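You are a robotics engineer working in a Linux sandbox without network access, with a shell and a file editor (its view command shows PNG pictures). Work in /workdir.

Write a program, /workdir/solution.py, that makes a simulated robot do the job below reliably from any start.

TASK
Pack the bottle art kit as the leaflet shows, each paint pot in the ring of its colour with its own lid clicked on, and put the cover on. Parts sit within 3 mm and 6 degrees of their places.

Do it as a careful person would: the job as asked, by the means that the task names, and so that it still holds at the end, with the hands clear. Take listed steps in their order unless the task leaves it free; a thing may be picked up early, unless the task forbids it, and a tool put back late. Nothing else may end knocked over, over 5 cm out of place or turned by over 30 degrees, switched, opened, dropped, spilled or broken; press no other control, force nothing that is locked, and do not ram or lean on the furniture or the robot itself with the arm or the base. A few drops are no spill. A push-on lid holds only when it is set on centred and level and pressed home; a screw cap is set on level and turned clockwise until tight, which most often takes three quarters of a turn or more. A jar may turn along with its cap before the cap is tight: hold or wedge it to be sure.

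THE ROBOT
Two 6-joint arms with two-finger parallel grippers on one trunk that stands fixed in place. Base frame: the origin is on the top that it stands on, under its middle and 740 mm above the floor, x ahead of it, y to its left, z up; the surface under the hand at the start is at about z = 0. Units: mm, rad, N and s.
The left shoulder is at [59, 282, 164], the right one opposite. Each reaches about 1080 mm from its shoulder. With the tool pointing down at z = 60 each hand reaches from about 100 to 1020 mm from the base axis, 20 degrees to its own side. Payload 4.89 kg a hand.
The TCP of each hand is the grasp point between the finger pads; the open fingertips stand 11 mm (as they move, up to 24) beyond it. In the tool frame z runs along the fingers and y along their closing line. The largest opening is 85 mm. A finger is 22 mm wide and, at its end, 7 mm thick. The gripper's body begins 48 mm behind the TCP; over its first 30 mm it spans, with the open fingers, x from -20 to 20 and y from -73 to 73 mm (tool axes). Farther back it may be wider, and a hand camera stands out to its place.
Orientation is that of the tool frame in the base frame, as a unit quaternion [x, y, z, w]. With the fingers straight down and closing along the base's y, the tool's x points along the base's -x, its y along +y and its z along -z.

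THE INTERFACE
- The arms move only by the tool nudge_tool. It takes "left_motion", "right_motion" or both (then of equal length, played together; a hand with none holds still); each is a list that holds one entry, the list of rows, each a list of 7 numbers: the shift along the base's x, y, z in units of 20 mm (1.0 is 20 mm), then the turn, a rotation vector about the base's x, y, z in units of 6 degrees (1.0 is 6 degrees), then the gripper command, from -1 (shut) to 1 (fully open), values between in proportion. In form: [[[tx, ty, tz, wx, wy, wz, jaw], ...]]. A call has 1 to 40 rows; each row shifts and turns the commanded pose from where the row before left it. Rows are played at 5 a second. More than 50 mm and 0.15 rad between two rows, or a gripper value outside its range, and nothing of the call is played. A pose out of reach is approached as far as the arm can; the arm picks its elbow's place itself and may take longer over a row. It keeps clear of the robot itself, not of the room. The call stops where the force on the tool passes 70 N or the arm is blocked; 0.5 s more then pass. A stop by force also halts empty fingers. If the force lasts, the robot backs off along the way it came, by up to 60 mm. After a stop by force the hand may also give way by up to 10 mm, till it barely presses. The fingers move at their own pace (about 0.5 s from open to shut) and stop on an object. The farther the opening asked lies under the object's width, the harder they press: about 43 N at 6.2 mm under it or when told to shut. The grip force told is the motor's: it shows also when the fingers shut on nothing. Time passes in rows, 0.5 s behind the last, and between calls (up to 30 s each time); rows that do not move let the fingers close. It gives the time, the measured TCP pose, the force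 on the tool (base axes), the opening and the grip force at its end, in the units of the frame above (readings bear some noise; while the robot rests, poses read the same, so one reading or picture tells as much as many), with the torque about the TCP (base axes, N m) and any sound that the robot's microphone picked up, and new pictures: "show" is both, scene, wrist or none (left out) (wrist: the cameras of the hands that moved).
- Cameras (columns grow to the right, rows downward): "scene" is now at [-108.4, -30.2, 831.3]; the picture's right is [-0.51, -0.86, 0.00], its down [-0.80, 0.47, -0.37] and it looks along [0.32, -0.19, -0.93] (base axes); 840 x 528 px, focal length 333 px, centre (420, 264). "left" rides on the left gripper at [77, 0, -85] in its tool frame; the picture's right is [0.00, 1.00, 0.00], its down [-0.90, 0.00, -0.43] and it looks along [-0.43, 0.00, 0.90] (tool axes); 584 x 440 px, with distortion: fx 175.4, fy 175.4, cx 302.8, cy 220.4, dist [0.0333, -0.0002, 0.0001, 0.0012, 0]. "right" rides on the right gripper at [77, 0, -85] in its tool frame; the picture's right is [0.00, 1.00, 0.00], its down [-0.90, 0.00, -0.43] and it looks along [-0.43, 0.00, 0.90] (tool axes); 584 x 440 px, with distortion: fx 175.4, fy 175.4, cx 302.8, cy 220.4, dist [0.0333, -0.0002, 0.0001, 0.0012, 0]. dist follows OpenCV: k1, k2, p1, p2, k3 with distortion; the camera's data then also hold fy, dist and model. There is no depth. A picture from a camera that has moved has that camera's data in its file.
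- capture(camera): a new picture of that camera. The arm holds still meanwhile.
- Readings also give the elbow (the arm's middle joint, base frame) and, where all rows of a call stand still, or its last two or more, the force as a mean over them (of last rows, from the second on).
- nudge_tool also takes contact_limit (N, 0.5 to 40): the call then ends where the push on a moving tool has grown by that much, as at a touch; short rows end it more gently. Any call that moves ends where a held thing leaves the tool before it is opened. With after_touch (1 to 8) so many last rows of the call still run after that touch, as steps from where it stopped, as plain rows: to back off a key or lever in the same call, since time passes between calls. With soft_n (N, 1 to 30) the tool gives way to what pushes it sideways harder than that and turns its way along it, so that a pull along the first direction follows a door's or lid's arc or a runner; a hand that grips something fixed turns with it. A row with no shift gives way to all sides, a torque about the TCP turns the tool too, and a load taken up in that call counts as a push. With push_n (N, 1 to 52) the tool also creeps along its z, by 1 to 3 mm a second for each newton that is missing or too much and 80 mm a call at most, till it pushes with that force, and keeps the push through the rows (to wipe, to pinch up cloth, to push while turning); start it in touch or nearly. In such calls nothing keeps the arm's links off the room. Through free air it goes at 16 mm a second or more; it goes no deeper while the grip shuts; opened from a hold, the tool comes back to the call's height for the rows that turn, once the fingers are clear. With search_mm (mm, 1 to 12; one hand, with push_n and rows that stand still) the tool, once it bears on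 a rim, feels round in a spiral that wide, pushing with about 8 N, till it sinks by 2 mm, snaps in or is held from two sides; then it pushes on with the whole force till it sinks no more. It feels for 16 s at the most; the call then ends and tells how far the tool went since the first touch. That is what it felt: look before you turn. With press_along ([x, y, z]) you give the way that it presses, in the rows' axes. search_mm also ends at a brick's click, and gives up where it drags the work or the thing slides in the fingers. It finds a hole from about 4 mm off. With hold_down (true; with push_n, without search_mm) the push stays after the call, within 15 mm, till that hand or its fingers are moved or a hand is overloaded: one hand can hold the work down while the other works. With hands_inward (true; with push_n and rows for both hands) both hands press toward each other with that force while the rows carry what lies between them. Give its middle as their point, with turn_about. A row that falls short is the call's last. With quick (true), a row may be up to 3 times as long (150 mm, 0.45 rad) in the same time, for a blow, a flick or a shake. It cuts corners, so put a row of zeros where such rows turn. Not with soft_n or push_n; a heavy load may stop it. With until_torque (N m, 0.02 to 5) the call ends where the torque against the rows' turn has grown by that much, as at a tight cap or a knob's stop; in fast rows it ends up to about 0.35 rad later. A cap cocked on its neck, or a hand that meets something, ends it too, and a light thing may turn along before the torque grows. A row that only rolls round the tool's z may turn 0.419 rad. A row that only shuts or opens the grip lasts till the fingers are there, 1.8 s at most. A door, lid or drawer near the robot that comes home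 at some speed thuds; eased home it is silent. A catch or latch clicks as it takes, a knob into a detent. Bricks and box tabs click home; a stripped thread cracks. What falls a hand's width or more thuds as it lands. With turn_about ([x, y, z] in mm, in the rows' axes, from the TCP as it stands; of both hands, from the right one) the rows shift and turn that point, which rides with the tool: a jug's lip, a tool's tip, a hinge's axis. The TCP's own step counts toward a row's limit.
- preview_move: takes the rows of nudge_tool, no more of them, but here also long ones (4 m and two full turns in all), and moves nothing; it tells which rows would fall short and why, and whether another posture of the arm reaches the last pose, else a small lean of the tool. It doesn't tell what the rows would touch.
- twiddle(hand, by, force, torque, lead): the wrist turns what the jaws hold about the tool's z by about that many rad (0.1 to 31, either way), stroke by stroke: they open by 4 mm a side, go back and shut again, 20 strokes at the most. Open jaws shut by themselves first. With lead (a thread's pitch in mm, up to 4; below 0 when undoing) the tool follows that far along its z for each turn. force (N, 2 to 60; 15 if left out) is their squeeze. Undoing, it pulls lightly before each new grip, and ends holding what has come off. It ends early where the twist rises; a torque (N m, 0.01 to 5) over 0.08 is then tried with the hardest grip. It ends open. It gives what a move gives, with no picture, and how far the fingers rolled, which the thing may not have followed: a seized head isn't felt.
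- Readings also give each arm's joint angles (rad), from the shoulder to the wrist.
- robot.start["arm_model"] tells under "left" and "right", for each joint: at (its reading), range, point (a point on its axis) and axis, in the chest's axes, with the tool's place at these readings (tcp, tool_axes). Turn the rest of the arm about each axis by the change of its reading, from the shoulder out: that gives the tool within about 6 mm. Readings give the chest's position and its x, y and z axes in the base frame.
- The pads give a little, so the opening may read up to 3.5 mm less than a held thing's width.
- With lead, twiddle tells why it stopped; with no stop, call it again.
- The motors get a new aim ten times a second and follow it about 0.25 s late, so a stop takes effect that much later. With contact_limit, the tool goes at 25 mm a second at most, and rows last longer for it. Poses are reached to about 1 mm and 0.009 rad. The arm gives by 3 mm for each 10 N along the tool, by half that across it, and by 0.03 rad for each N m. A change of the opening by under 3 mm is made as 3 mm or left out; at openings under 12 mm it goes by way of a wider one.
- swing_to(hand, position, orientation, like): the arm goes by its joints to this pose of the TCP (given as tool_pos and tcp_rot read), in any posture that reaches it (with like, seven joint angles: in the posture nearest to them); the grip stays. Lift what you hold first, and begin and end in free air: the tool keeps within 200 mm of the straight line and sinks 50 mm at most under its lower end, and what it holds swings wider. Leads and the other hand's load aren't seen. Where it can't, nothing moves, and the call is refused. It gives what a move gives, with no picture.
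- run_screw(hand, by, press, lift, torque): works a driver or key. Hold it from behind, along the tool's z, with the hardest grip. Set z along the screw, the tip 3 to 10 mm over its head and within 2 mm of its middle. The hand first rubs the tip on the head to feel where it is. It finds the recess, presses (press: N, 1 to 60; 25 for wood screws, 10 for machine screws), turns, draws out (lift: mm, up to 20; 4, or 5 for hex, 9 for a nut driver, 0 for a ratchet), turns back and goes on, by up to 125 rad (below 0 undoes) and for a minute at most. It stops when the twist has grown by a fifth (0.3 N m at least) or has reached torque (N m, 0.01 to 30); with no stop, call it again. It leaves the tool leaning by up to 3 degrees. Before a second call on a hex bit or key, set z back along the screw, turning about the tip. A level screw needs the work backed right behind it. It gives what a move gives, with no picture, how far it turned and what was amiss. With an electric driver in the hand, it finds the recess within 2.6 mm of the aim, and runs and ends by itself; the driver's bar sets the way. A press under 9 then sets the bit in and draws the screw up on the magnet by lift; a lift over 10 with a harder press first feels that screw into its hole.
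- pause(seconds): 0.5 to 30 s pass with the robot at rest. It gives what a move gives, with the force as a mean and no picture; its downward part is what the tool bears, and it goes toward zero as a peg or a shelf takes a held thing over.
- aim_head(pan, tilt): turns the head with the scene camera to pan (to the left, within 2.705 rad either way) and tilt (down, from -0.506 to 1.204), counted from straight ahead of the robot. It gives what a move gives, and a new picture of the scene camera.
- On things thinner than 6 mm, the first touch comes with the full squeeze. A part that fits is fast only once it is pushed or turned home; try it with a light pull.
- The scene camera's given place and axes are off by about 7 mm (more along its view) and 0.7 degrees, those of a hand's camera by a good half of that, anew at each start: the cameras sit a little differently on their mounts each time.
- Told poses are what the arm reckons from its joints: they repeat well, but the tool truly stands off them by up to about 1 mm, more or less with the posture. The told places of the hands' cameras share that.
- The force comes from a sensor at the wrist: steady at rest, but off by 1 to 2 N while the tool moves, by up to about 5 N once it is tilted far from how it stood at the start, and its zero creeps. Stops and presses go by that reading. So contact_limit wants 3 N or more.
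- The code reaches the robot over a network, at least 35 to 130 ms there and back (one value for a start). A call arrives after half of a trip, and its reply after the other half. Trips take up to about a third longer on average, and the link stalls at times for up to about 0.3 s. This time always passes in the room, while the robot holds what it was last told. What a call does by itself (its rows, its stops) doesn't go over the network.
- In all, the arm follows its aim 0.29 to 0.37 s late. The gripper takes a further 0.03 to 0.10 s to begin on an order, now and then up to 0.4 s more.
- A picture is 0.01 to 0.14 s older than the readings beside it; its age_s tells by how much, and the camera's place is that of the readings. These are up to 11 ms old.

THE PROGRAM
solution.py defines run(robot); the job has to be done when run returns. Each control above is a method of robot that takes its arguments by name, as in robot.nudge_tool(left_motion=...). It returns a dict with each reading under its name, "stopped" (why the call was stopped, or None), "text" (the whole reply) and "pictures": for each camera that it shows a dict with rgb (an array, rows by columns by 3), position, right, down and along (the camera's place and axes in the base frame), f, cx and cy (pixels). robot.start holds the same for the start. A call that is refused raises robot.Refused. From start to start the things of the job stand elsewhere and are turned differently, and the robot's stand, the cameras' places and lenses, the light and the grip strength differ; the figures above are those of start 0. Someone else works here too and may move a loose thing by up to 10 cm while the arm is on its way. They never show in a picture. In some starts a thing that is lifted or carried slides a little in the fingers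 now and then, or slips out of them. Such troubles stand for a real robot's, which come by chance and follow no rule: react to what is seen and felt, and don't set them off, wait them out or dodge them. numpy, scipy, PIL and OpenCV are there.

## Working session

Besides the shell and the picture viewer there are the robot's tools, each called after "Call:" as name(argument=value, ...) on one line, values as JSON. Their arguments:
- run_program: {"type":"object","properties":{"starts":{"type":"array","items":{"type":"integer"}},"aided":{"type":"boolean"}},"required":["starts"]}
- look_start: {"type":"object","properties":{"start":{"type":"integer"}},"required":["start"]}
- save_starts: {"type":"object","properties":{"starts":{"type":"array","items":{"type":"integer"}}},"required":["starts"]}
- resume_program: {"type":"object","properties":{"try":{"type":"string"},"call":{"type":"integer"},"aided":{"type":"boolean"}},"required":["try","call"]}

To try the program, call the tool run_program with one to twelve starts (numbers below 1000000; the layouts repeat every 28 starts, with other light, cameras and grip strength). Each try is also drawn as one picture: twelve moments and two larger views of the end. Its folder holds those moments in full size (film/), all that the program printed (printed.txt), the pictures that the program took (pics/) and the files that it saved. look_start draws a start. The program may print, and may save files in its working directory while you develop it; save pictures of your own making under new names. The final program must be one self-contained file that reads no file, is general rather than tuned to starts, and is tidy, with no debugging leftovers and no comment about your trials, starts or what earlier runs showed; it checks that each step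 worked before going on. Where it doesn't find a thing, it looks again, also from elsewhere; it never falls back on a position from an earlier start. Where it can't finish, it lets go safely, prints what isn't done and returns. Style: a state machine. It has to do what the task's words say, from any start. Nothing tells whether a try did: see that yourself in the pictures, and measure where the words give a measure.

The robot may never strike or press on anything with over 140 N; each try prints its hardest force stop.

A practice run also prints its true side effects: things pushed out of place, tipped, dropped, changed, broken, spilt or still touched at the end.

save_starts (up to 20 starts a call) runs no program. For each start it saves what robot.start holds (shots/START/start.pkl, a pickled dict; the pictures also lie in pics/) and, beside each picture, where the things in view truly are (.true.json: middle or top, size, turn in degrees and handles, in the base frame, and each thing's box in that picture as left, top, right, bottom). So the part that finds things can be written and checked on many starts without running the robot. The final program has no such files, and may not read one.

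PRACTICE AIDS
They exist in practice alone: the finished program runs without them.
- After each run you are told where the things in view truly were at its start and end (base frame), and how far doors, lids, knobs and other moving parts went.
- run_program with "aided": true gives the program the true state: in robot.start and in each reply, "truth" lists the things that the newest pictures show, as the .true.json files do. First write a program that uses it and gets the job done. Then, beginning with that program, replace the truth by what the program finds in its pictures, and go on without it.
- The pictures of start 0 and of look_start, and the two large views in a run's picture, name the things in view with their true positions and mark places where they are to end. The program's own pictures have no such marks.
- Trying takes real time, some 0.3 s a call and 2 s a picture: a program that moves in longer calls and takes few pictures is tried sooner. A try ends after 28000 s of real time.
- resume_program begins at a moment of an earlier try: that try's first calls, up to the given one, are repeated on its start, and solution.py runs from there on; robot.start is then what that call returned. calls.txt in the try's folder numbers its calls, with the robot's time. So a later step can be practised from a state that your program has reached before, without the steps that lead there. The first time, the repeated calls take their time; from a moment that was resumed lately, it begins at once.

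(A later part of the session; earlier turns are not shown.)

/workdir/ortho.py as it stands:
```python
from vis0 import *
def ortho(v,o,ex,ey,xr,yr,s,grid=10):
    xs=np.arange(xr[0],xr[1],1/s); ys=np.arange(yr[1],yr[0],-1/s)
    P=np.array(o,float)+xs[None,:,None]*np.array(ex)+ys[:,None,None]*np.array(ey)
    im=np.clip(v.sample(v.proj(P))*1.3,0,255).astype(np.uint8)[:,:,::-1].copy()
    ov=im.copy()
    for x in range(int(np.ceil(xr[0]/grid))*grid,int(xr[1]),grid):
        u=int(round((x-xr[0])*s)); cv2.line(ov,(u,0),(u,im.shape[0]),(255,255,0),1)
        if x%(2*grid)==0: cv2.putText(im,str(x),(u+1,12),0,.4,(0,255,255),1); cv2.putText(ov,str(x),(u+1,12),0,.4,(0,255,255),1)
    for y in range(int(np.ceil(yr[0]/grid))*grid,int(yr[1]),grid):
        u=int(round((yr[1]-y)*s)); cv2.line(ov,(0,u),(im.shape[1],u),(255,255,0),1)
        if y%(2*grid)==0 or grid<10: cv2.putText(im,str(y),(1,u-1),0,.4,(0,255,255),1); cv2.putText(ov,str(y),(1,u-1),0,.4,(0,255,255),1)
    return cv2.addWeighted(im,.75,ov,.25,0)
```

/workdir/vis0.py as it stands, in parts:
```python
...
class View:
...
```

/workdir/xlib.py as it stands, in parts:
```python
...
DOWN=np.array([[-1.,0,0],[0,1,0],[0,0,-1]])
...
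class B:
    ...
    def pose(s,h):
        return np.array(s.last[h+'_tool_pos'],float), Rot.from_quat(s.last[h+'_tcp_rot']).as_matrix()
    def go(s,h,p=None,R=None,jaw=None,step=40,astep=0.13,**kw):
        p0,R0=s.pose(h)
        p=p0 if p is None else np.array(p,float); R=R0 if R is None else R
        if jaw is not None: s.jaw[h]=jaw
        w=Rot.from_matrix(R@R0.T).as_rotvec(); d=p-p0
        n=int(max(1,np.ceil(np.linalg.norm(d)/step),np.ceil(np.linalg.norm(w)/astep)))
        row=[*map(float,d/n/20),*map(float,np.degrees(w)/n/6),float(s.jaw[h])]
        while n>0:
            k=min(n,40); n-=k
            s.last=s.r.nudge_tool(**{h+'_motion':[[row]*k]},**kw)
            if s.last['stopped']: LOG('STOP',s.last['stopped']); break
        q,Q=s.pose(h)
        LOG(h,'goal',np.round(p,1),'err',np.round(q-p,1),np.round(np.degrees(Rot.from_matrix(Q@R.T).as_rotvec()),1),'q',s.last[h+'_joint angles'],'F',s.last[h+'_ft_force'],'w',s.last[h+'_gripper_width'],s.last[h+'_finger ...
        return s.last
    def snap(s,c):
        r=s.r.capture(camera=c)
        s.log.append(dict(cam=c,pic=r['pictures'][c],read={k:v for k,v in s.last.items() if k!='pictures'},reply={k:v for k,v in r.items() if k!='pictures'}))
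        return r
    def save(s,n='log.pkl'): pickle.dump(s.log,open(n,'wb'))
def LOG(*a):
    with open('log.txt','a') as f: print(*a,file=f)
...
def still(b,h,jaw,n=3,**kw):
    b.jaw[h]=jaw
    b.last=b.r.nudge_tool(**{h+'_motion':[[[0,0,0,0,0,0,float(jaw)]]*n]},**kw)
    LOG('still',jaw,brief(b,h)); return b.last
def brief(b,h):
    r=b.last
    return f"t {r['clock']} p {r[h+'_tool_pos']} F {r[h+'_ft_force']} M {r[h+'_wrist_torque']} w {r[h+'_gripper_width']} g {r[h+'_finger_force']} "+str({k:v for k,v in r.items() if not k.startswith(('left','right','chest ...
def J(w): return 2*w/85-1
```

View /workdir/pics/a.png

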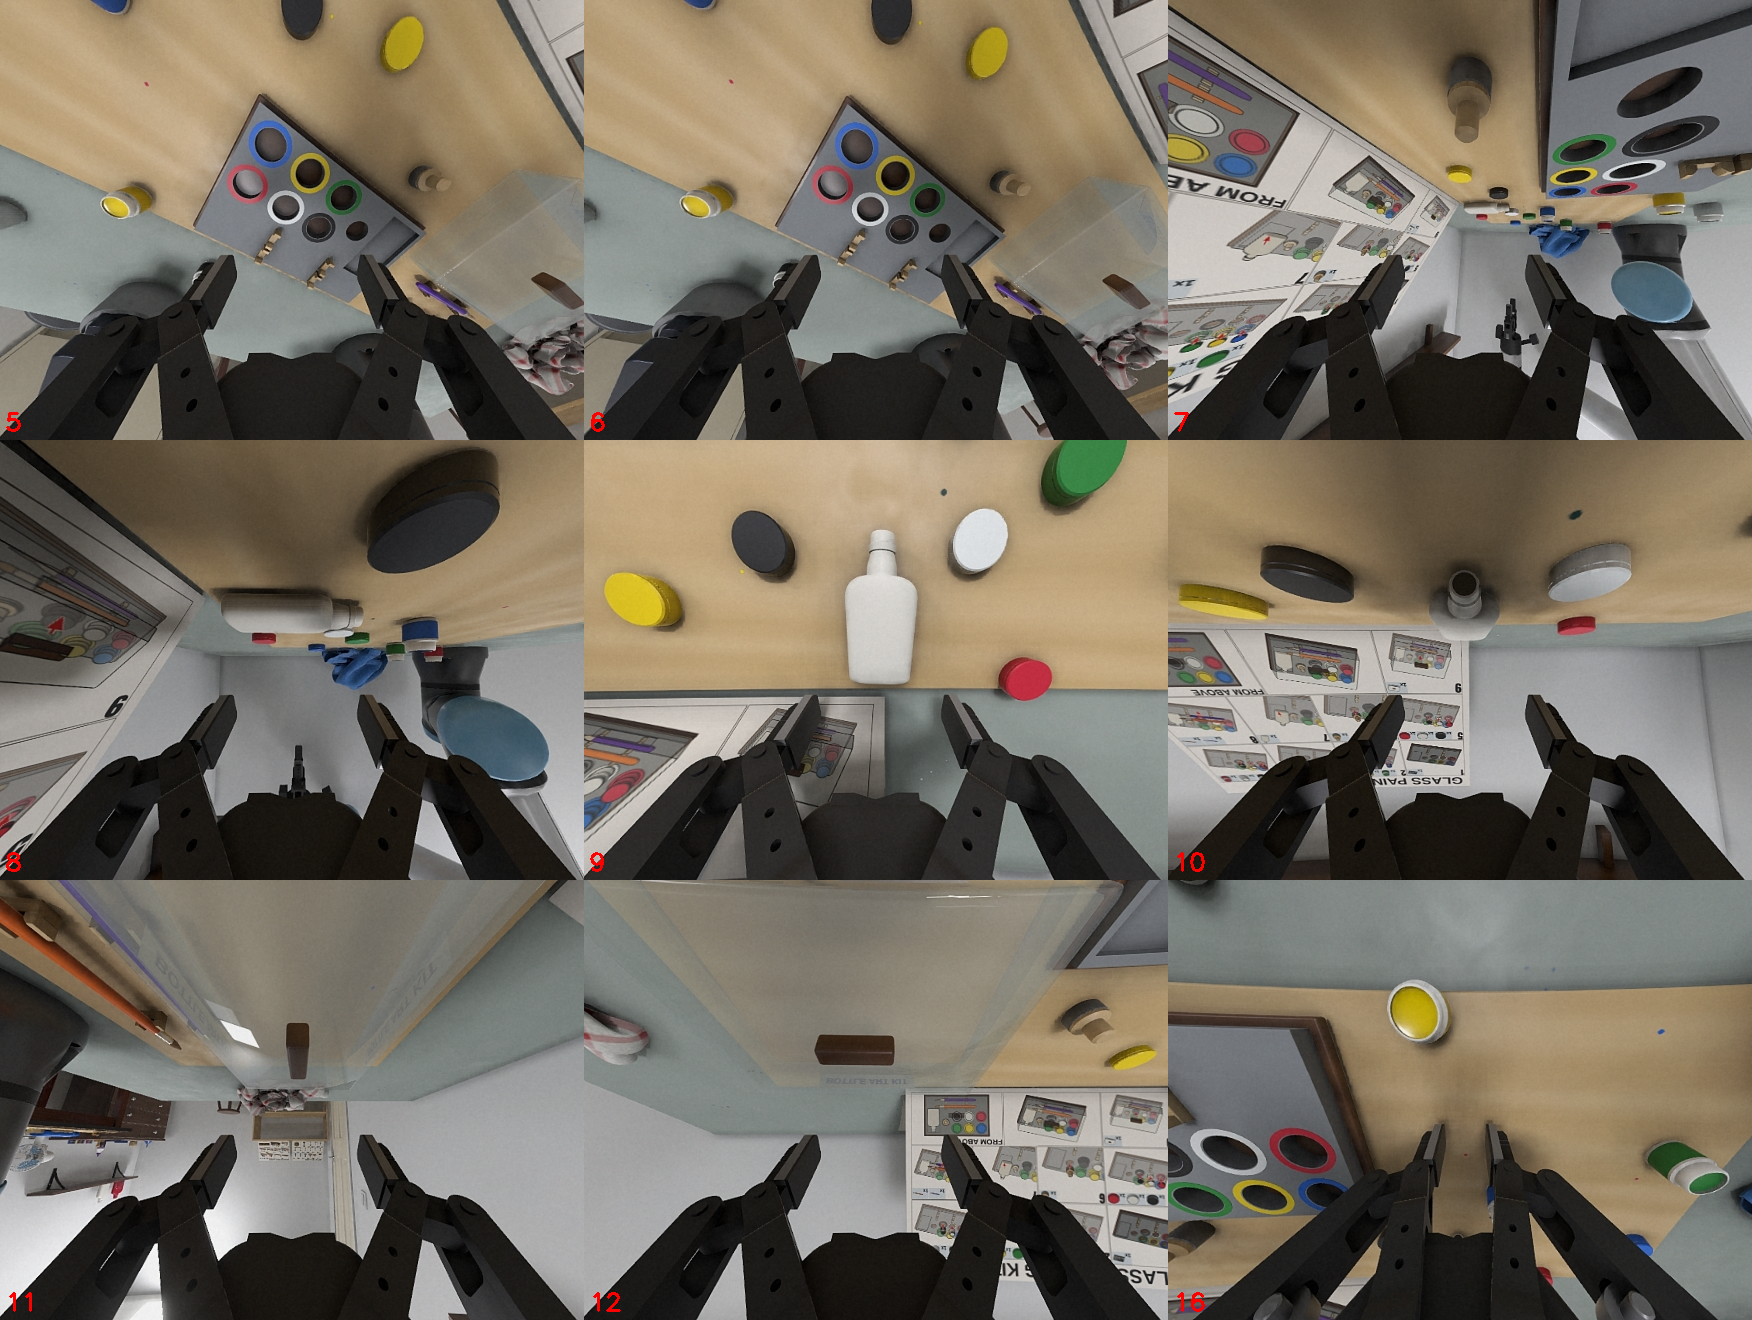

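```bash
cd /workdir; grep -m1 goal runs/006_start2/log.txt; python3 - <<'E'
from ortho import *
ims=[]
for s in (2,4,8,5):
    d=pickle.load(open(f'shots/{s}/start.pkl','rb'))
    v=View(d['pictures']['scene'])
    ims.append(ortho(v,[0,0,0],[0,-1,0],[1,0,0],(-850,750),(-200,850),.55,50))
cv2.imwrite('pics/a.png',np.vstack([np.hstack(ims[:2]),np.hstack(ims[2:])]))
L=pickle.load(open('runs/005_start2/log.pkl','rb')); F=pickle.load(open('fix5.pkl','rb'))
V=[View(l['pic'],F[l['cam']]) for l in L]
a=ortho(V[3],[0,0,0],[1,0,0],[0,0,1],(-150,150),(-20,200),2.5,10)
b=ortho(V[20],[0,0,0],[1,0,0],[0,0,1],(-150,150),(-20,200),2.5,10)
c=ortho(V[21],[0,0,0],[1,0,0],[0,0,1],(-150,150),(-20,420),2.5,10)
d=ortho(V[22],[400,-400,250],[1,0,0],[0,0,1],(-150,150),(-40,400),2.5,10)
cv2.imwrite('pics/b.png',np.hstack([np.vstack([a,b]),c,d[:,100:550]]))
E
```

```text
left goal [450. 500. 300.] err [  5.1 -44.4  -4.8] [-0.2  0.  -0.5] q [-0.436, -0.279, 0.0, 1.939, 1.658, 1.567, -0.445] F [-0.1, 0.4, -0.2] w 85.1 0.1
```

View /workdir/pics/a.png

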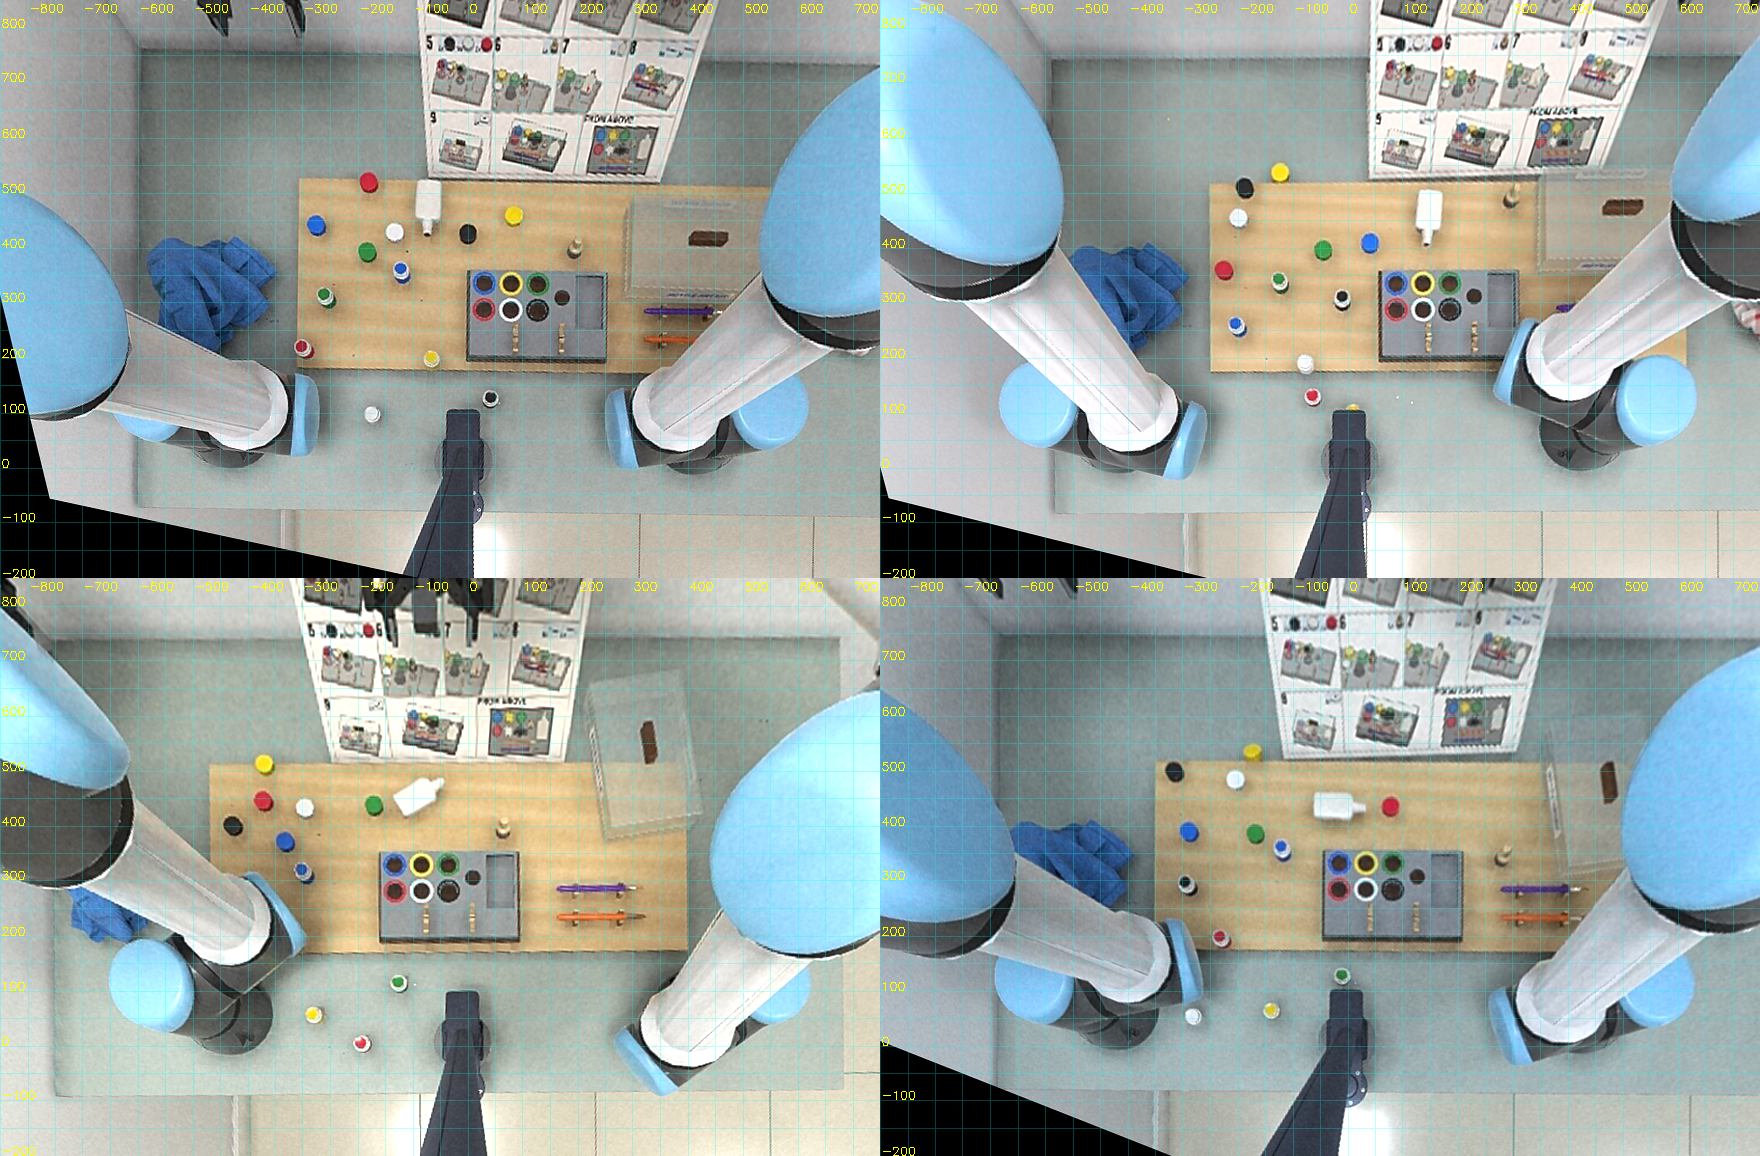

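View /workdir/pics/b.png

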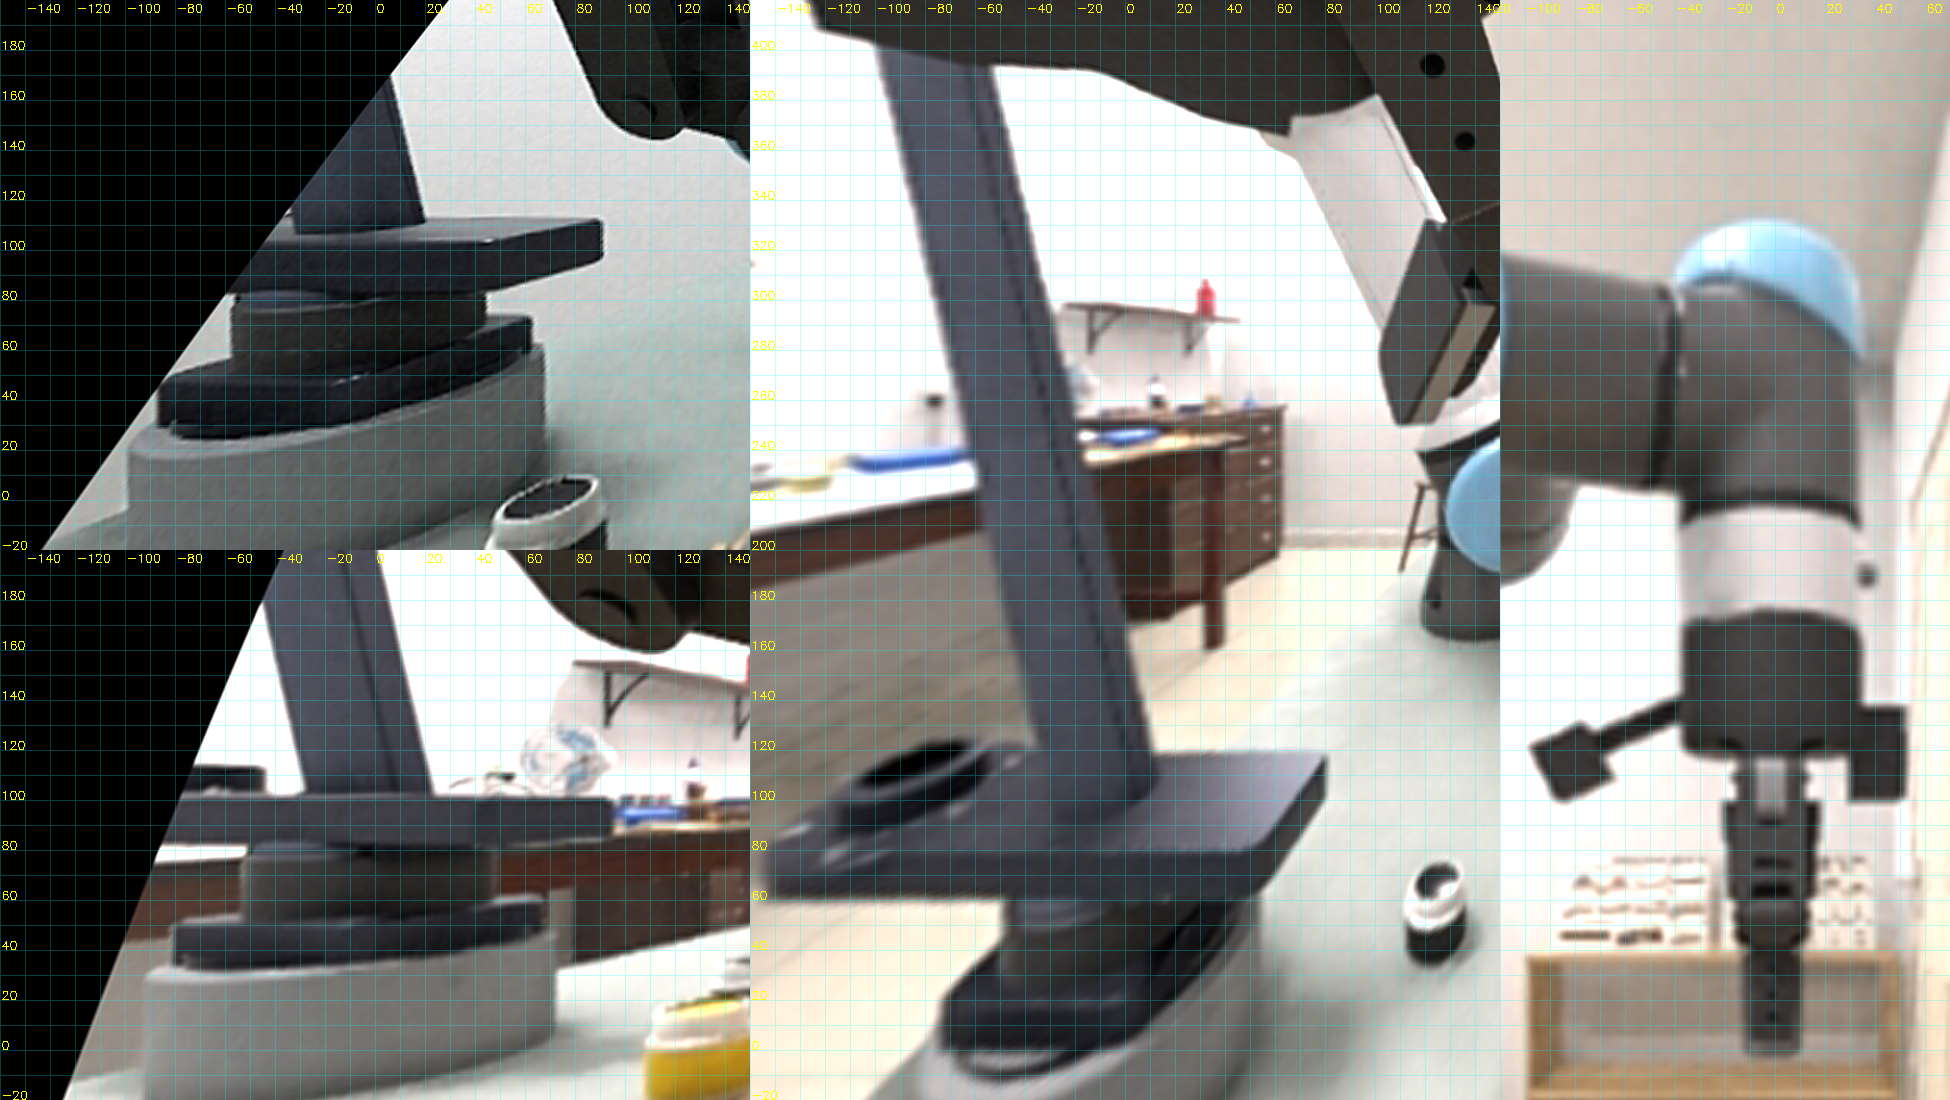

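```bash
cd /workdir; python3 - <<'E'
from ortho import *
F=pickle.load(open('fix5.pkl','rb'))
L5=pickle.load(open('runs/005_start2/log.pkl','rb')); L6=pickle.load(open('runs/006_start2/log.pkl','rb'))
def side(l,c,w=25,h=(-5,50),s=7):
    v=View(l['pic'],F[l['cam']]); d=np.array(c)-v.p; d[2]=0; d/=np.linalg.norm(d)
    print(np.degrees(np.arctan2(v.p[2]-c[2]-15,np.linalg.norm((np.array(c)-v.p)[:2]))))
    return ortho(v,c,[d[1],-d[0],0],[0,0,1],(-w,w),h,s,5)
a=np.hstack([side(L5[19],[332,113,9]),side(L6[8],[332,113,9]),side(L6[7],[382,-194,9]),side(L6[8],[408,-3,9]),side(L6[10],[407,127,9])])
v=View(L6[9]['pic'],F['right'])
b=ortho(v,[449,68,18.5],[1,0,0],[0,1,0],(-55,55),(-30,30),7,5)
v=View(L6[8]['pic'],F['right'])
b2=ortho(v,[449,68,9],[1,0,0],[0,0,1],(-55,55),(-15,45),7,5)
b=np.hstack([b,b2]); 
v=View(L5[12]['pic'],F['right']); c=ortho(v,[373,-406,81],[0,-1,0],[1,0,0],(-40,40),(-20,20),7,5)
v=View(L6[12]['pic'],F['right']); c2=ortho(v,[365,-406,81],[0,-1,0],[0,0,1],(-40,40),(-25,15),7,5)
v=View(L6[11]['pic'],F['right']); c3=ortho(v,[373,-376,81],[1,0,0],[0,0,1],(-40,40),(-25,15),7,5)
c=np.hstack([c,c2,c3])
v=View(L5[14]['pic'],F['right'])
L4=pickle.load(open('runs/004_start2/log.pkl','rb')); v=View(L4[12]['pic'],F['right'])
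d=ortho(v,[247,-398,24],[0,-1,0],[1,0,0],(-100,100),(-45,45),5,5)
W=1750
cv2.imwrite('pics/a.png',np.vstack([np.pad(x,((0,0),(0,W-x.shape[1]),(0,0))) for x in (a,b,c,d)]))
E
```

```text
36.38385998690169
10.13982732155847
44.93956610846786
29.24874444834772
20.324353918111402
```

View /workdir/pics/a.png

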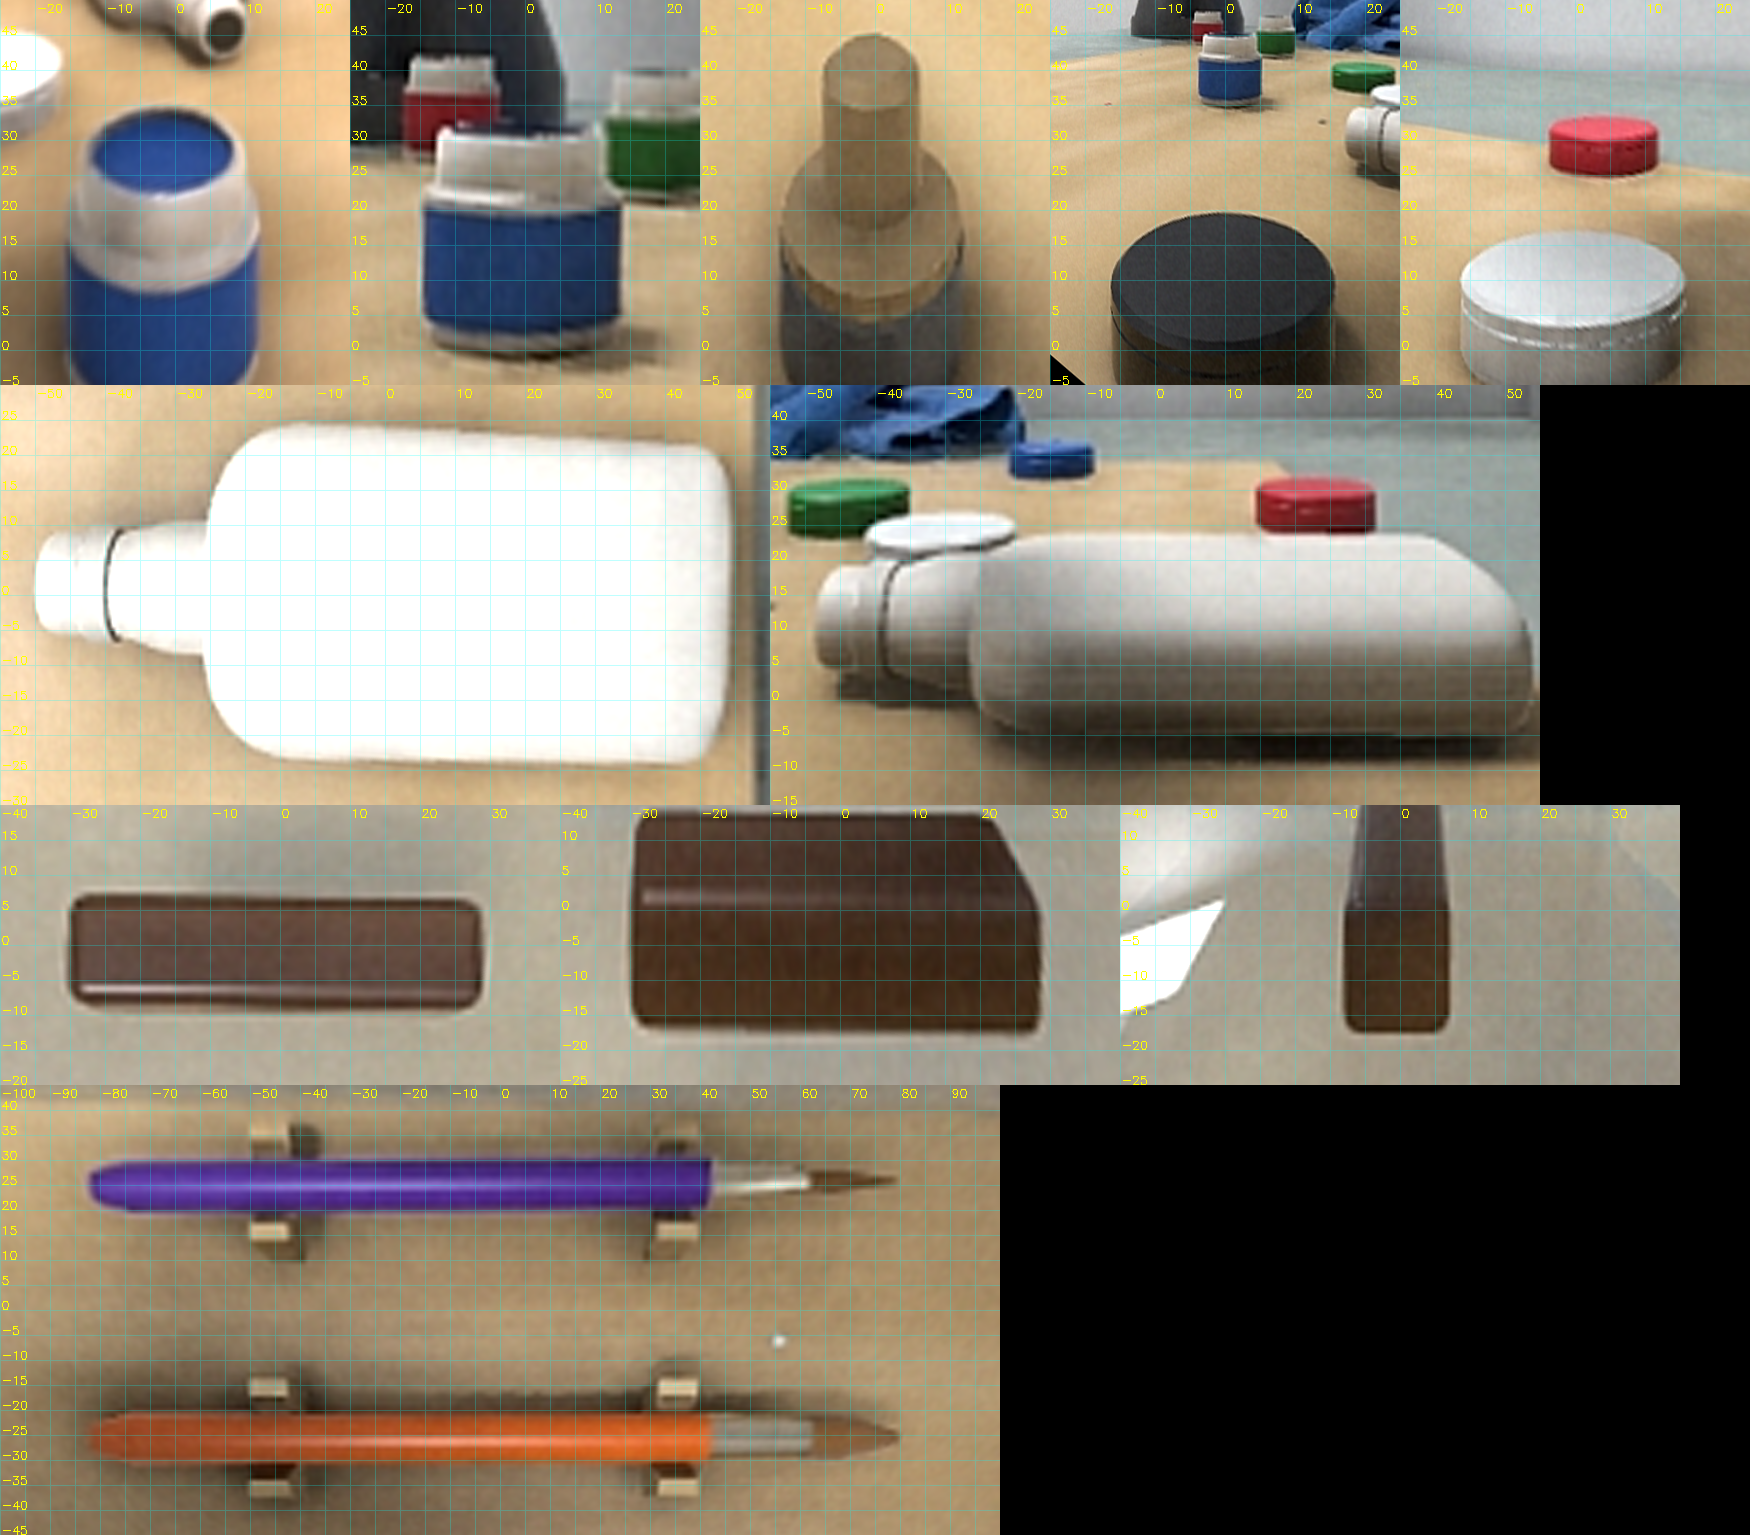

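```bash
cd /workdir; python3 - <<'E'
s=open('xlib.py').read()
s=s.replace("LOG('STOP',s.last['stopped'])","LOG('STOP',s.last['stopped'][:90])")
s=s.replace("""str({k:v for k,v in r.items() if not k.startswith(('left','right','chest','head','text','truth','pictures','clock'))})""","""' | '.join(l[:170] for l in r['text'].split('\\n') if not l.startswith(('left','right','chest','head','clock','hardest','stops so','truth','stopped in')))""")
s+='''
def tru(b,h,*names):
    r=b.snap(h)
    for t in r['truth']:
        if t['name'] in names: LOG('   TRUE',t['name'],t['centre'],'yaw',t['yaw'],'tilt',t['tilt'],t['foot_top_z'])
def tip(w): return float(np.interp(w,[0,15,30,46,60,85],[23.8,24.2,23.3,21.4,18.9,11]))
def pick(b,h,xy,ztip,w,R=DOWN,under=3):
    b.go(h,[*xy,100],R,jaw=J(w+16)); b.go(h,[*xy,ztip+tip(w)],R,step=15); still(b,h,J(w-under)); b.go(h,[*xy,100],R,step=15); LOG('lifted',brief(b,h))
'''
open('xlib.py','w').write(s)
E
cat > body.py <<'E'
def run(robot):
    b=B(robot)
    h='right'
    b.go(h,[400,-100,200],DOWN)
    pick(b,h,[332,113],26,28); tru(b,h,'blue kit pot')
    for dx,dy in ((3,0),(2,0),(1,0),(0,2),(0,1.2),(-2,0),(0,0)):
        b.go(h,[313+dx,-33+dy,76],DOWN);b.go(h,[313+dx,-33+dy,76],DOWN)
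        b.go(h,[313+dx,-33+dy,50],DOWN,step=2,contact_limit=6); LOG('pot',dx,dy,brief(b,h)); tru(b,h,'blue kit pot')
        if (dx,dy)!=(0,0): b.go(h,[313+dx,-33+dy,76],DOWN)
    still(b,h,J(38)); b.go(h,[313,-33,100],DOWN); tru(b,h,'blue kit pot','kit case')
    pick(b,h,[418,267],11,31); tru(b,h,'blue kit pot lid')
    for dx,dy in ((4,0),(2.5,0),(1.5,0),(0,2.5),(0,0)):
        b.go(h,[313+dx,-33+dy,80],DOWN);b.go(h,[313+dx,-33+dy,80],DOWN)
        b.go(h,[313+dx,-33+dy,55],DOWN,step=2,contact_limit=4); LOG('lid',dx,dy,brief(b,h)); tru(b,h,'blue kit pot','blue kit pot lid')
        if (dx,dy)!=(0,0): b.go(h,[313+dx,-33+dy,80],DOWN)
    for f in (5,10,15,20,25,30,35,40,50):
        still(b,h,b.jaw[h],n=5,push_n=f)
    tru(b,h,'blue kit pot','blue kit pot lid')
    b.go(h,[313,-33,100],DOWN,step=5); tru(b,h,'blue kit pot','blue kit pot lid','kit case')
    b.save()
E
cat xlib.py body.py > solution.py
```

```text
(no output)
```

Call:
run_program(starts=[2], aided=true)

```text
start 2: the program ran to its end; ended at 94 s after 84 calls; force stops 0; side effects: sk blue is still touched; picture: runs/007_start2/film.png
truly, at the start (base frame, mm): kit case middle [262.0, -128.0, 26.0], turned -90.0 degrees; blue kit pot middle [332.0, 113.0, 24.0], turned -46.0 degrees; yellow kit pot middle [179.0, 58.0, 24.0], turned -113.0 degrees; green kit pot middle [285.0, 245.0, 24.0], turned -173.0 degrees; red kit pot middle [194.0, 283.0, 24.0], turned 140.0 degrees; white kit pot middle [83.0, 163.0, 15.0], turned 161.0 degrees; black kit pot middle [114.0, -47.0, 15.0], turned 25.0 degrees; practice bottle middle [449.0, 68.0, 19.0], turned 88.0 degrees; sponge dauber middle [382.0, -194.0, 29.0], turned 163.0 degrees; orange kit brush middle [222.0,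 -398.0, 24.0], turned -90.0 degrees; purple kit brush middle [272.0, -398.0, 24.0], turned -90.0 degrees; clear kit cover middle [373.0, -406.0, 45.0], turned 89.0 degrees; blue kit pot lid middle [418.0, 267.0, 14.0], turned -135.0 degrees; yellow kit pot lid middle [441.0, -84.0, 14.0], turned -25.0 degrees; green kit pot lid middle [372.0, 176.0, 14.0], turned -20.0 degrees; red kit pot lid middle [496.0, 175.0, 14.0], turned 163.0 degrees
truly, at the end (base frame, mm): kit case middle [262.0, -128.0, 26.0], turned -90.0 degrees; blue kit pot middle [317.0, -34.0, 66.0], turned -39.0 degrees; yellow kit pot middle [179.0, 58.0, 24.0], turned -113.0 degrees; green kit pot middle [285.0, 245.0, 24.0], turned -173.0 degrees; red kit pot middle [194.0, 283.0, 24.0], turned 140.0 degrees; white kit pot middle [83.0, 163.0, 15.0], turned 161.0 degrees; black kit pot middle [114.0, -47.0, 15.0], turned 25.0 degrees; practice bottle middle [449.0, 68.0, 19.0], turned 88.0 degrees; sponge dauber middle [382.0, -194.0, 29.0], turned 163.0 degrees; orange kit brush middle [222.0, -397.0, 24.0], turned -90.0 degrees; purple kit brush middle [272.0, -397.0, 24.0], turned -90.0 degrees; clear kit cover middle [373.0, -406.0, 45.0], turned 89.0 degrees; blue kit pot lid middle [418.0, 267.0, 14.0], turned -135.0 degrees; yellow kit pot lid middle [441.0, -84.0, 14.0], turned -25.0 degrees; green kit pot lid middle [372.0, 176.0, 14.0], turned -20.0 degrees; red kit pot lid middle [496.0, 175.0, 14.0], turned 163.0 degrees
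```

```bash
cd /workdir; d=$(ls -d runs/* | tail -1); echo $d; grep -v goal $d/log.txt | grep -v STOP | cut -c1-330
```

```text
runs/007_start2
still -0.4117647058823529 t 7.0 p [332.6, 112.8, 49.3] F [-0.6, 0.3, -0.5] M [-0.04, -0.12, 0.01] w 28.1 g 16.8 
lifted t 8.4 p [331.5, 112.9, 100.1] F [0.0, 0.1, -0.8] M [-0.01, 0.02, 0.0] w 28.1 g 16.9 
   TRUE blue kit pot [331.0, 113.0, 75.0] yaw -46.0 tilt 1 [59.0, 90.0]
pot 3 0 t 12.5 p [316.6, -32.6, 70.3] F [-0.7, 1.0, 0.2] M [-0.09, -0.1, 0.0] w 28.1 g 16.4 
   TRUE blue kit pot [316.0, -33.0, 45.0] yaw -46.0 tilt 1 [30.0, 60.0]
pot 2 0 t 16.8 p [314.5, -32.6, 69.0] F [-0.9, 0.0, 0.4] M [0.04, -0.06, 0.01] w 28.1 g 17.0 
   TRUE blue kit pot [314.0, -33.0, 44.0] yaw -46.0 tilt 1 [28.0, 59.0]
pot 1 0 t 22.4 p [314.5, -33.1, 58.3] F [0.1, 0.4, -0.7] M [-0.06, 0.01, 0.02] w 28.1 g 17.7 
   TRUE blue kit pot [314.0, -33.0, 33.0] yaw -46.0 tilt 0 [18.0, 48.0]
pot 0 2 t 26.6 p [314.0, -31.1, 69.8] F [-0.3, 0.1, 0.2] M [-0.06, -0.07, 0.01] w 28.1 g 17.5 
   TRUE blue kit pot [313.0, -31.0, 45.0] yaw -46.0 tilt 1 [29.0, 60.0]
pot 0 1.2 t 31.0 p [313.6, -32.2, 68.8] F [-0.4, -0.4, -0.8] M [-0.01, -0.06, -0.02] w 28.1 g 17.3 
   TRUE blue kit pot [313.0, -32.0, 43.0] yaw -46.0 tilt 1 [28.0, 59.0]
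pot -2 0 t 35.4 p [311.6, -32.8, 69.2] F [1.0, 0.0, 0.8] M [0.05, 0.05, -0.01] w 28.1 g 17.5 
   TRUE blue kit pot [311.0, -33.0, 44.0] yaw -46.0 tilt 7 [27.0, 61.0]
pot 0 0 t 40.0 p [313.9, -32.7, 68.1] F [0.2, 0.3, 0.2] M [-0.13, -0.07, -0.01] w 28.1 g 16.6 
   TRUE blue kit pot [312.0, -33.0, 43.0] yaw -47.0 tilt 11 [24.0, 61.0]
still -0.10588235294117643 t 41.5 p [312.7, -32.6, 67.9] F [-0.1, 0.2, -0.7] M [-0.01, -0.02, -0.01] w 37.6 g 0.1 
   TRUE kit case [262.0, -128.0, 26.0] yaw -90.0 tilt 0 [9.0, 43.0]
   TRUE blue kit pot [316.0, -33.0, 38.0] yaw -49.0 tilt 25 [16.0, 60.0]
still -0.3411764705882353 t 46.9 p [395.4, 202.2, 99.8] F [0.1, -0.6, -0.6] M [0.08, 0.01, 0.01] w 27.5 g 0.0 
lifted t 47.8 p [395.4, 202.3, 99.8] F [-0.1, -0.6, -0.5] M [0.09, -0.02, 0.01] w 27.5 g 0.0 
   TRUE blue kit pot lid [418.0, 267.0, 14.0] yaw -135.0 tilt 0 [9.0, 20.0]
lid 4 0 t 53.3 p [316.7, -32.5, 65.6] F [0.5, 2.5, 0.4] M [0.0, 0.0, 0.0] w 28.1 g 1.2 
   TRUE blue kit pot [316.0, -33.0, 38.0] yaw -49.0 tilt 24 [17.0, 60.0]
   TRUE blue kit pot lid [418.0, 267.0, 14.0] yaw -135.0 tilt 0 [9.0, 20.0]
lid 2.5 0 t 58.7 p [315.6, -32.5, 64.3] F [0.8, 1.8, 0.2] M [0.03, -0.01, 0.0] w 28.1 g 1.2 
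   TRUE blue kit pot [316.0, -33.0, 38.0] yaw -48.0 tilt 26 [16.0, 60.0]
   TRUE blue kit pot lid [418.0, 267.0, 14.0] yaw -135.0 tilt 0 [9.0, 20.0]
lid 1.5 0 t 64.1 p [314.4, -32.4, 63.7] F [-0.4, 0.7, -0.1] M [-0.06, -0.07, -0.01] w 28.1 g 1.2 
   TRUE blue kit pot [316.0, -33.0, 40.0] yaw -47.0 tilt 29 [17.0, 63.0]
   TRUE blue kit pot lid [418.0, 267.0, 14.0] yaw -135.0 tilt 0 [9.0, 20.0]
lid 0 2.5 t 69.9 p [312.5, -31.3, 59.4] F [-0.3, -0.1, -0.2] M [-0.03, -0.03, 0.02] w 27.5 g 0.0 
   TRUE blue kit pot [317.0, -32.0, 39.0] yaw -41.0 tilt 37 [15.0, 63.0]
   TRUE blue kit pot lid [418.0, 267.0, 14.0] yaw -135.0 tilt 0 [9.0, 20.0]
lid 0 0 t 75.7 p [313.1, -32.9, 55.3] F [0.5, -0.6, 0.3] M [0.01, 0.05, 0.01] w 27.5 g 0.6 
   TRUE blue kit pot [317.0, -33.0, 38.0] yaw -39.0 tilt 36 [15.0, 62.0]
   TRUE blue kit pot lid [418.0, 267.0, 14.0] yaw -135.0 tilt 0 [9.0, 20.0]
still -0.3411764705882353 t 77.4 p [313.3, -32.6, 53.6] F [-1.4, -0.4, 5.7] M [-0.15, -0.03, 0.0] w 28.1 g 0.5 
still -0.3411764705882353 t 79.1 p [313.3, -32.5, 53.5] F [-2.1, -1.1, 8.5] M [-0.22, -0.01, 0.01] w 28.1 g 1.5 
still -0.3411764705882353 t 80.7 p [313.3, -32.4, 53.5] F [-4.1, -2.3, 16.4] M [-0.3, 0.02, 0.0] w 28.1 g 1.7 
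still -0.3411764705882353 t 82.4 p [313.3, -32.3, 53.4] F [-5.3, -3.5, 21.9] M [-0.3, 0.03, 0.01] w 28.4 g 3.2 
still -0.3411764705882353 t 84.0 p [313.3, -32.2, 53.4] F [-5.7, -3.7, 24.9] M [-0.36, 0.08, 0.02] w 28.8 g 3.6 
still -0.3411764705882353 t 85.7 p [313.3, -32.4, 53.4] F [-6.3, -2.4, 29.5] M [-0.36, 0.08, 0.02] w 28.8 g 3.4 
still -0.3411764705882353 t 88.0 p [313.3, -32.1, 53.6] F [-6.6, -5.8, 32.5] M [-0.11, 0.27, 0.04] w 27.5 g 32.7 
still -0.3411764705882353 t 89.6 p [313.3, -32.1, 53.6] F [-8.0, -4.1, 40.4] M [-0.27, 0.27, 0.03] w 27.2 g 31.8 
still -0.3411764705882353 t 91.2 p [313.3, -32.0, 53.6] F [-9.3, -5.3, 48.4] M [-0.33, 0.36, -0.02] w 27.2 g 32.5 
   TRUE blue kit pot [317.0, -32.0, 39.0] yaw -38.0 tilt 35 [15.0, 62.0]
   TRUE blue kit pot lid [418.0, 267.0, 14.0] yaw -135.0 tilt 0 [9.0, 20.0]
   TRUE kit case [262.0, -128.0, 26.0] yaw -90.0 tilt 0 [9.0, 43.0]
   TRUE blue kit pot [317.0, -34.0, 66.0] yaw -39.0 tilt 34 [43.0, 89.0]
   TRUE blue kit pot lid [418.0, 267.0, 14.0] yaw -135.0 tilt 0 [9.0, 20.0]
```

```bash
cd /workdir; cat >> xlib.py <<'E'
def rel(b,h,d,n=1,**kw):
    p0=b.pose(h)[0]
    b.last=b.r.nudge_tool(**{h+'_motion':[[[*[float(x)/20/n for x in d],0,0,0,float(b.jaw[h])]]*n]},**kw)
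    p,R=b.pose(h); return p-p0
def fine(b,h,p,tol=.25,n=6):
    for i in range(n):
        e=np.array(p)-b.pose(h)[0]
        if np.abs(e[:2]).max()<tol: break
        rel(b,h,e)
    LOG('  fine',i,(b.pose(h)[0]-p).round(1))
E
cat > body.py <<'E'
def run(robot):
    b=B(robot)
    h='right'
    b.go(h,[400,-100,200],DOWN)
    b.go(h,[313,-80,100],DOWN)
    def rv(): return np.degrees(Rot.from_matrix(b.pose(h)[1]@DOWN.T).as_rotvec()).round(2)
    cmd=np.zeros(3); p0=b.pose(h)[0]
    for d in [(0,0,0)]*3+[(.3,0,0)]*5+[(-.3,0,0)]*5+[(0,.3,0)]*4+[(0,-.3,0)]*4+[(0,0,-3)]*5+[(0,0,3)]*3+[(0,0,-1)]*3:
        rel(b,h,d); cmd+=d; LOG('step',d,(b.pose(h)[0]-p0-cmd).round(1),rv())
    pick(b,h,[179,58],24,28,under=8); tru(b,h,'yellow kit pot')
    b.go(h,[313,-80,80],DOWN); b.go(h,[313,-80,72],DOWN); fine(b,h,[313,-80,72]); tru(b,h,'yellow kit pot')
    rel(b,h,[0,0,-20],10,contact_limit=5); LOG('pot',brief(b,h)); tru(b,h,'yellow kit pot')
    still(b,h,J(38)); b.go(h,[313,-80,100],DOWN); tru(b,h,'yellow kit pot','kit case')
    pick(b,h,[441,-84],11,31,under=8); tru(b,h,'yellow kit pot lid')
    for dx,dy in ((4,0),(0,3),(0,2),(2,0),(0,0)):
        b.go(h,[313+dx,-80+dy,76],DOWN); fine(b,h,[313+dx,-80+dy,75])
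        rel(b,h,[0,0,-16],8,contact_limit=4); LOG('lid',dx,dy,brief(b,h)); tru(b,h,'yellow kit pot','yellow kit pot lid')
        if (dx,dy)!=(0,0): rel(b,h,[0,0,12])
    for f in (5,10,15,20,25,30,35,40,50):
        still(b,h,b.jaw[h],n=5,push_n=f)
    tru(b,h,'yellow kit pot','yellow kit pot lid')
    b.go(h,[313,-80,100],DOWN,step=5); tru(b,h,'yellow kit pot','yellow kit pot lid','kit case')
    b.save()
E
cat xlib.py body.py > solution.py
```

```text
(no output)
```

Call:
run_program(starts=[2], aided=true)

```text
start 2: the program ran to its end; ended at 100 s after 103 calls; force stops 0; side effects: sk yellow lid is still touched; picture: runs/008_start2/film.png
truly, at the start (base frame, mm): kit case middle [262.0, -128.0, 26.0], turned -90.0 degrees; blue kit pot middle [332.0, 113.0, 24.0], turned -46.0 degrees; yellow kit pot middle [179.0, 58.0, 24.0], turned -113.0 degrees; green kit pot middle [285.0, 245.0, 24.0], turned -173.0 degrees; red kit pot middle [194.0, 283.0, 24.0], turned 140.0 degrees; white kit pot middle [83.0, 163.0, 15.0], turned 161.0 degrees; black kit pot middle [114.0, -47.0, 15.0], turned 25.0 degrees; practice bottle middle [449.0, 68.0, 19.0], turned 88.0 degrees; sponge dauber middle [382.0, -194.0, 29.0], turned 163.0 degrees; orange kit brush middle [222.0, -398.0, 24.0], turned -90.0 degrees; purple kit brush middle [272.0, -398.0, 24.0], turned -90.0 degrees; clear kit cover middle [373.0, -406.0, 45.0], turned 89.0 degrees; blue kit pot lid middle [418.0, 267.0, 14.0], turned -135.0 degrees; yellow kit pot lid middle [441.0, -84.0, 14.0], turned -25.0 degrees; green kit pot lid middle [372.0, 176.0, 14.0], turned -20.0 degrees; red kit pot lid middle [496.0, 175.0, 14.0], turned 163.0 degrees
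truly, at the end (base frame, mm): kit case middle [262.0, -128.0, 26.0], turned -90.0 degrees; blue kit pot middle [332.0, 113.0, 24.0], turned -46.0 degrees; yellow kit pot middle [313.0, -80.0, 33.0], turned -110.0 degrees; green kit pot middle [285.0, 245.0, 24.0], turned -173.0 degrees; red kit pot middle [194.0, 283.0, 24.0], turned 140.0 degrees; white kit pot middle [83.0, 163.0, 15.0], turned 161.0 degrees; black kit pot middle [114.0, -47.0, 15.0], turned 25.0 degrees; practice bottle middle [449.0, 68.0, 19.0], turned 88.0 degrees; sponge dauber middle [382.0, -194.0, 29.0], turned 163.0 degrees; orange kit brush middle [222.0, -397.0, 24.0], turned -90.0 degrees; purple kit brush middle [272.0, -397.0, 24.0], turned -90.0 degrees; clear kit cover middle [373.0, -406.0, 45.0], turned 89.0 degrees; blue kit pot lid middle [418.0, 267.0, 14.0], turned -135.0 degrees; yellow kit pot lid middle [312.0, -81.0, 76.0], turned -20.0 degrees; green kit pot lid middle [372.0, 176.0, 14.0], turned -20.0 degrees; red kit pot lid middle [496.0, 175.0, 14.0], turned 163.0 degrees
```

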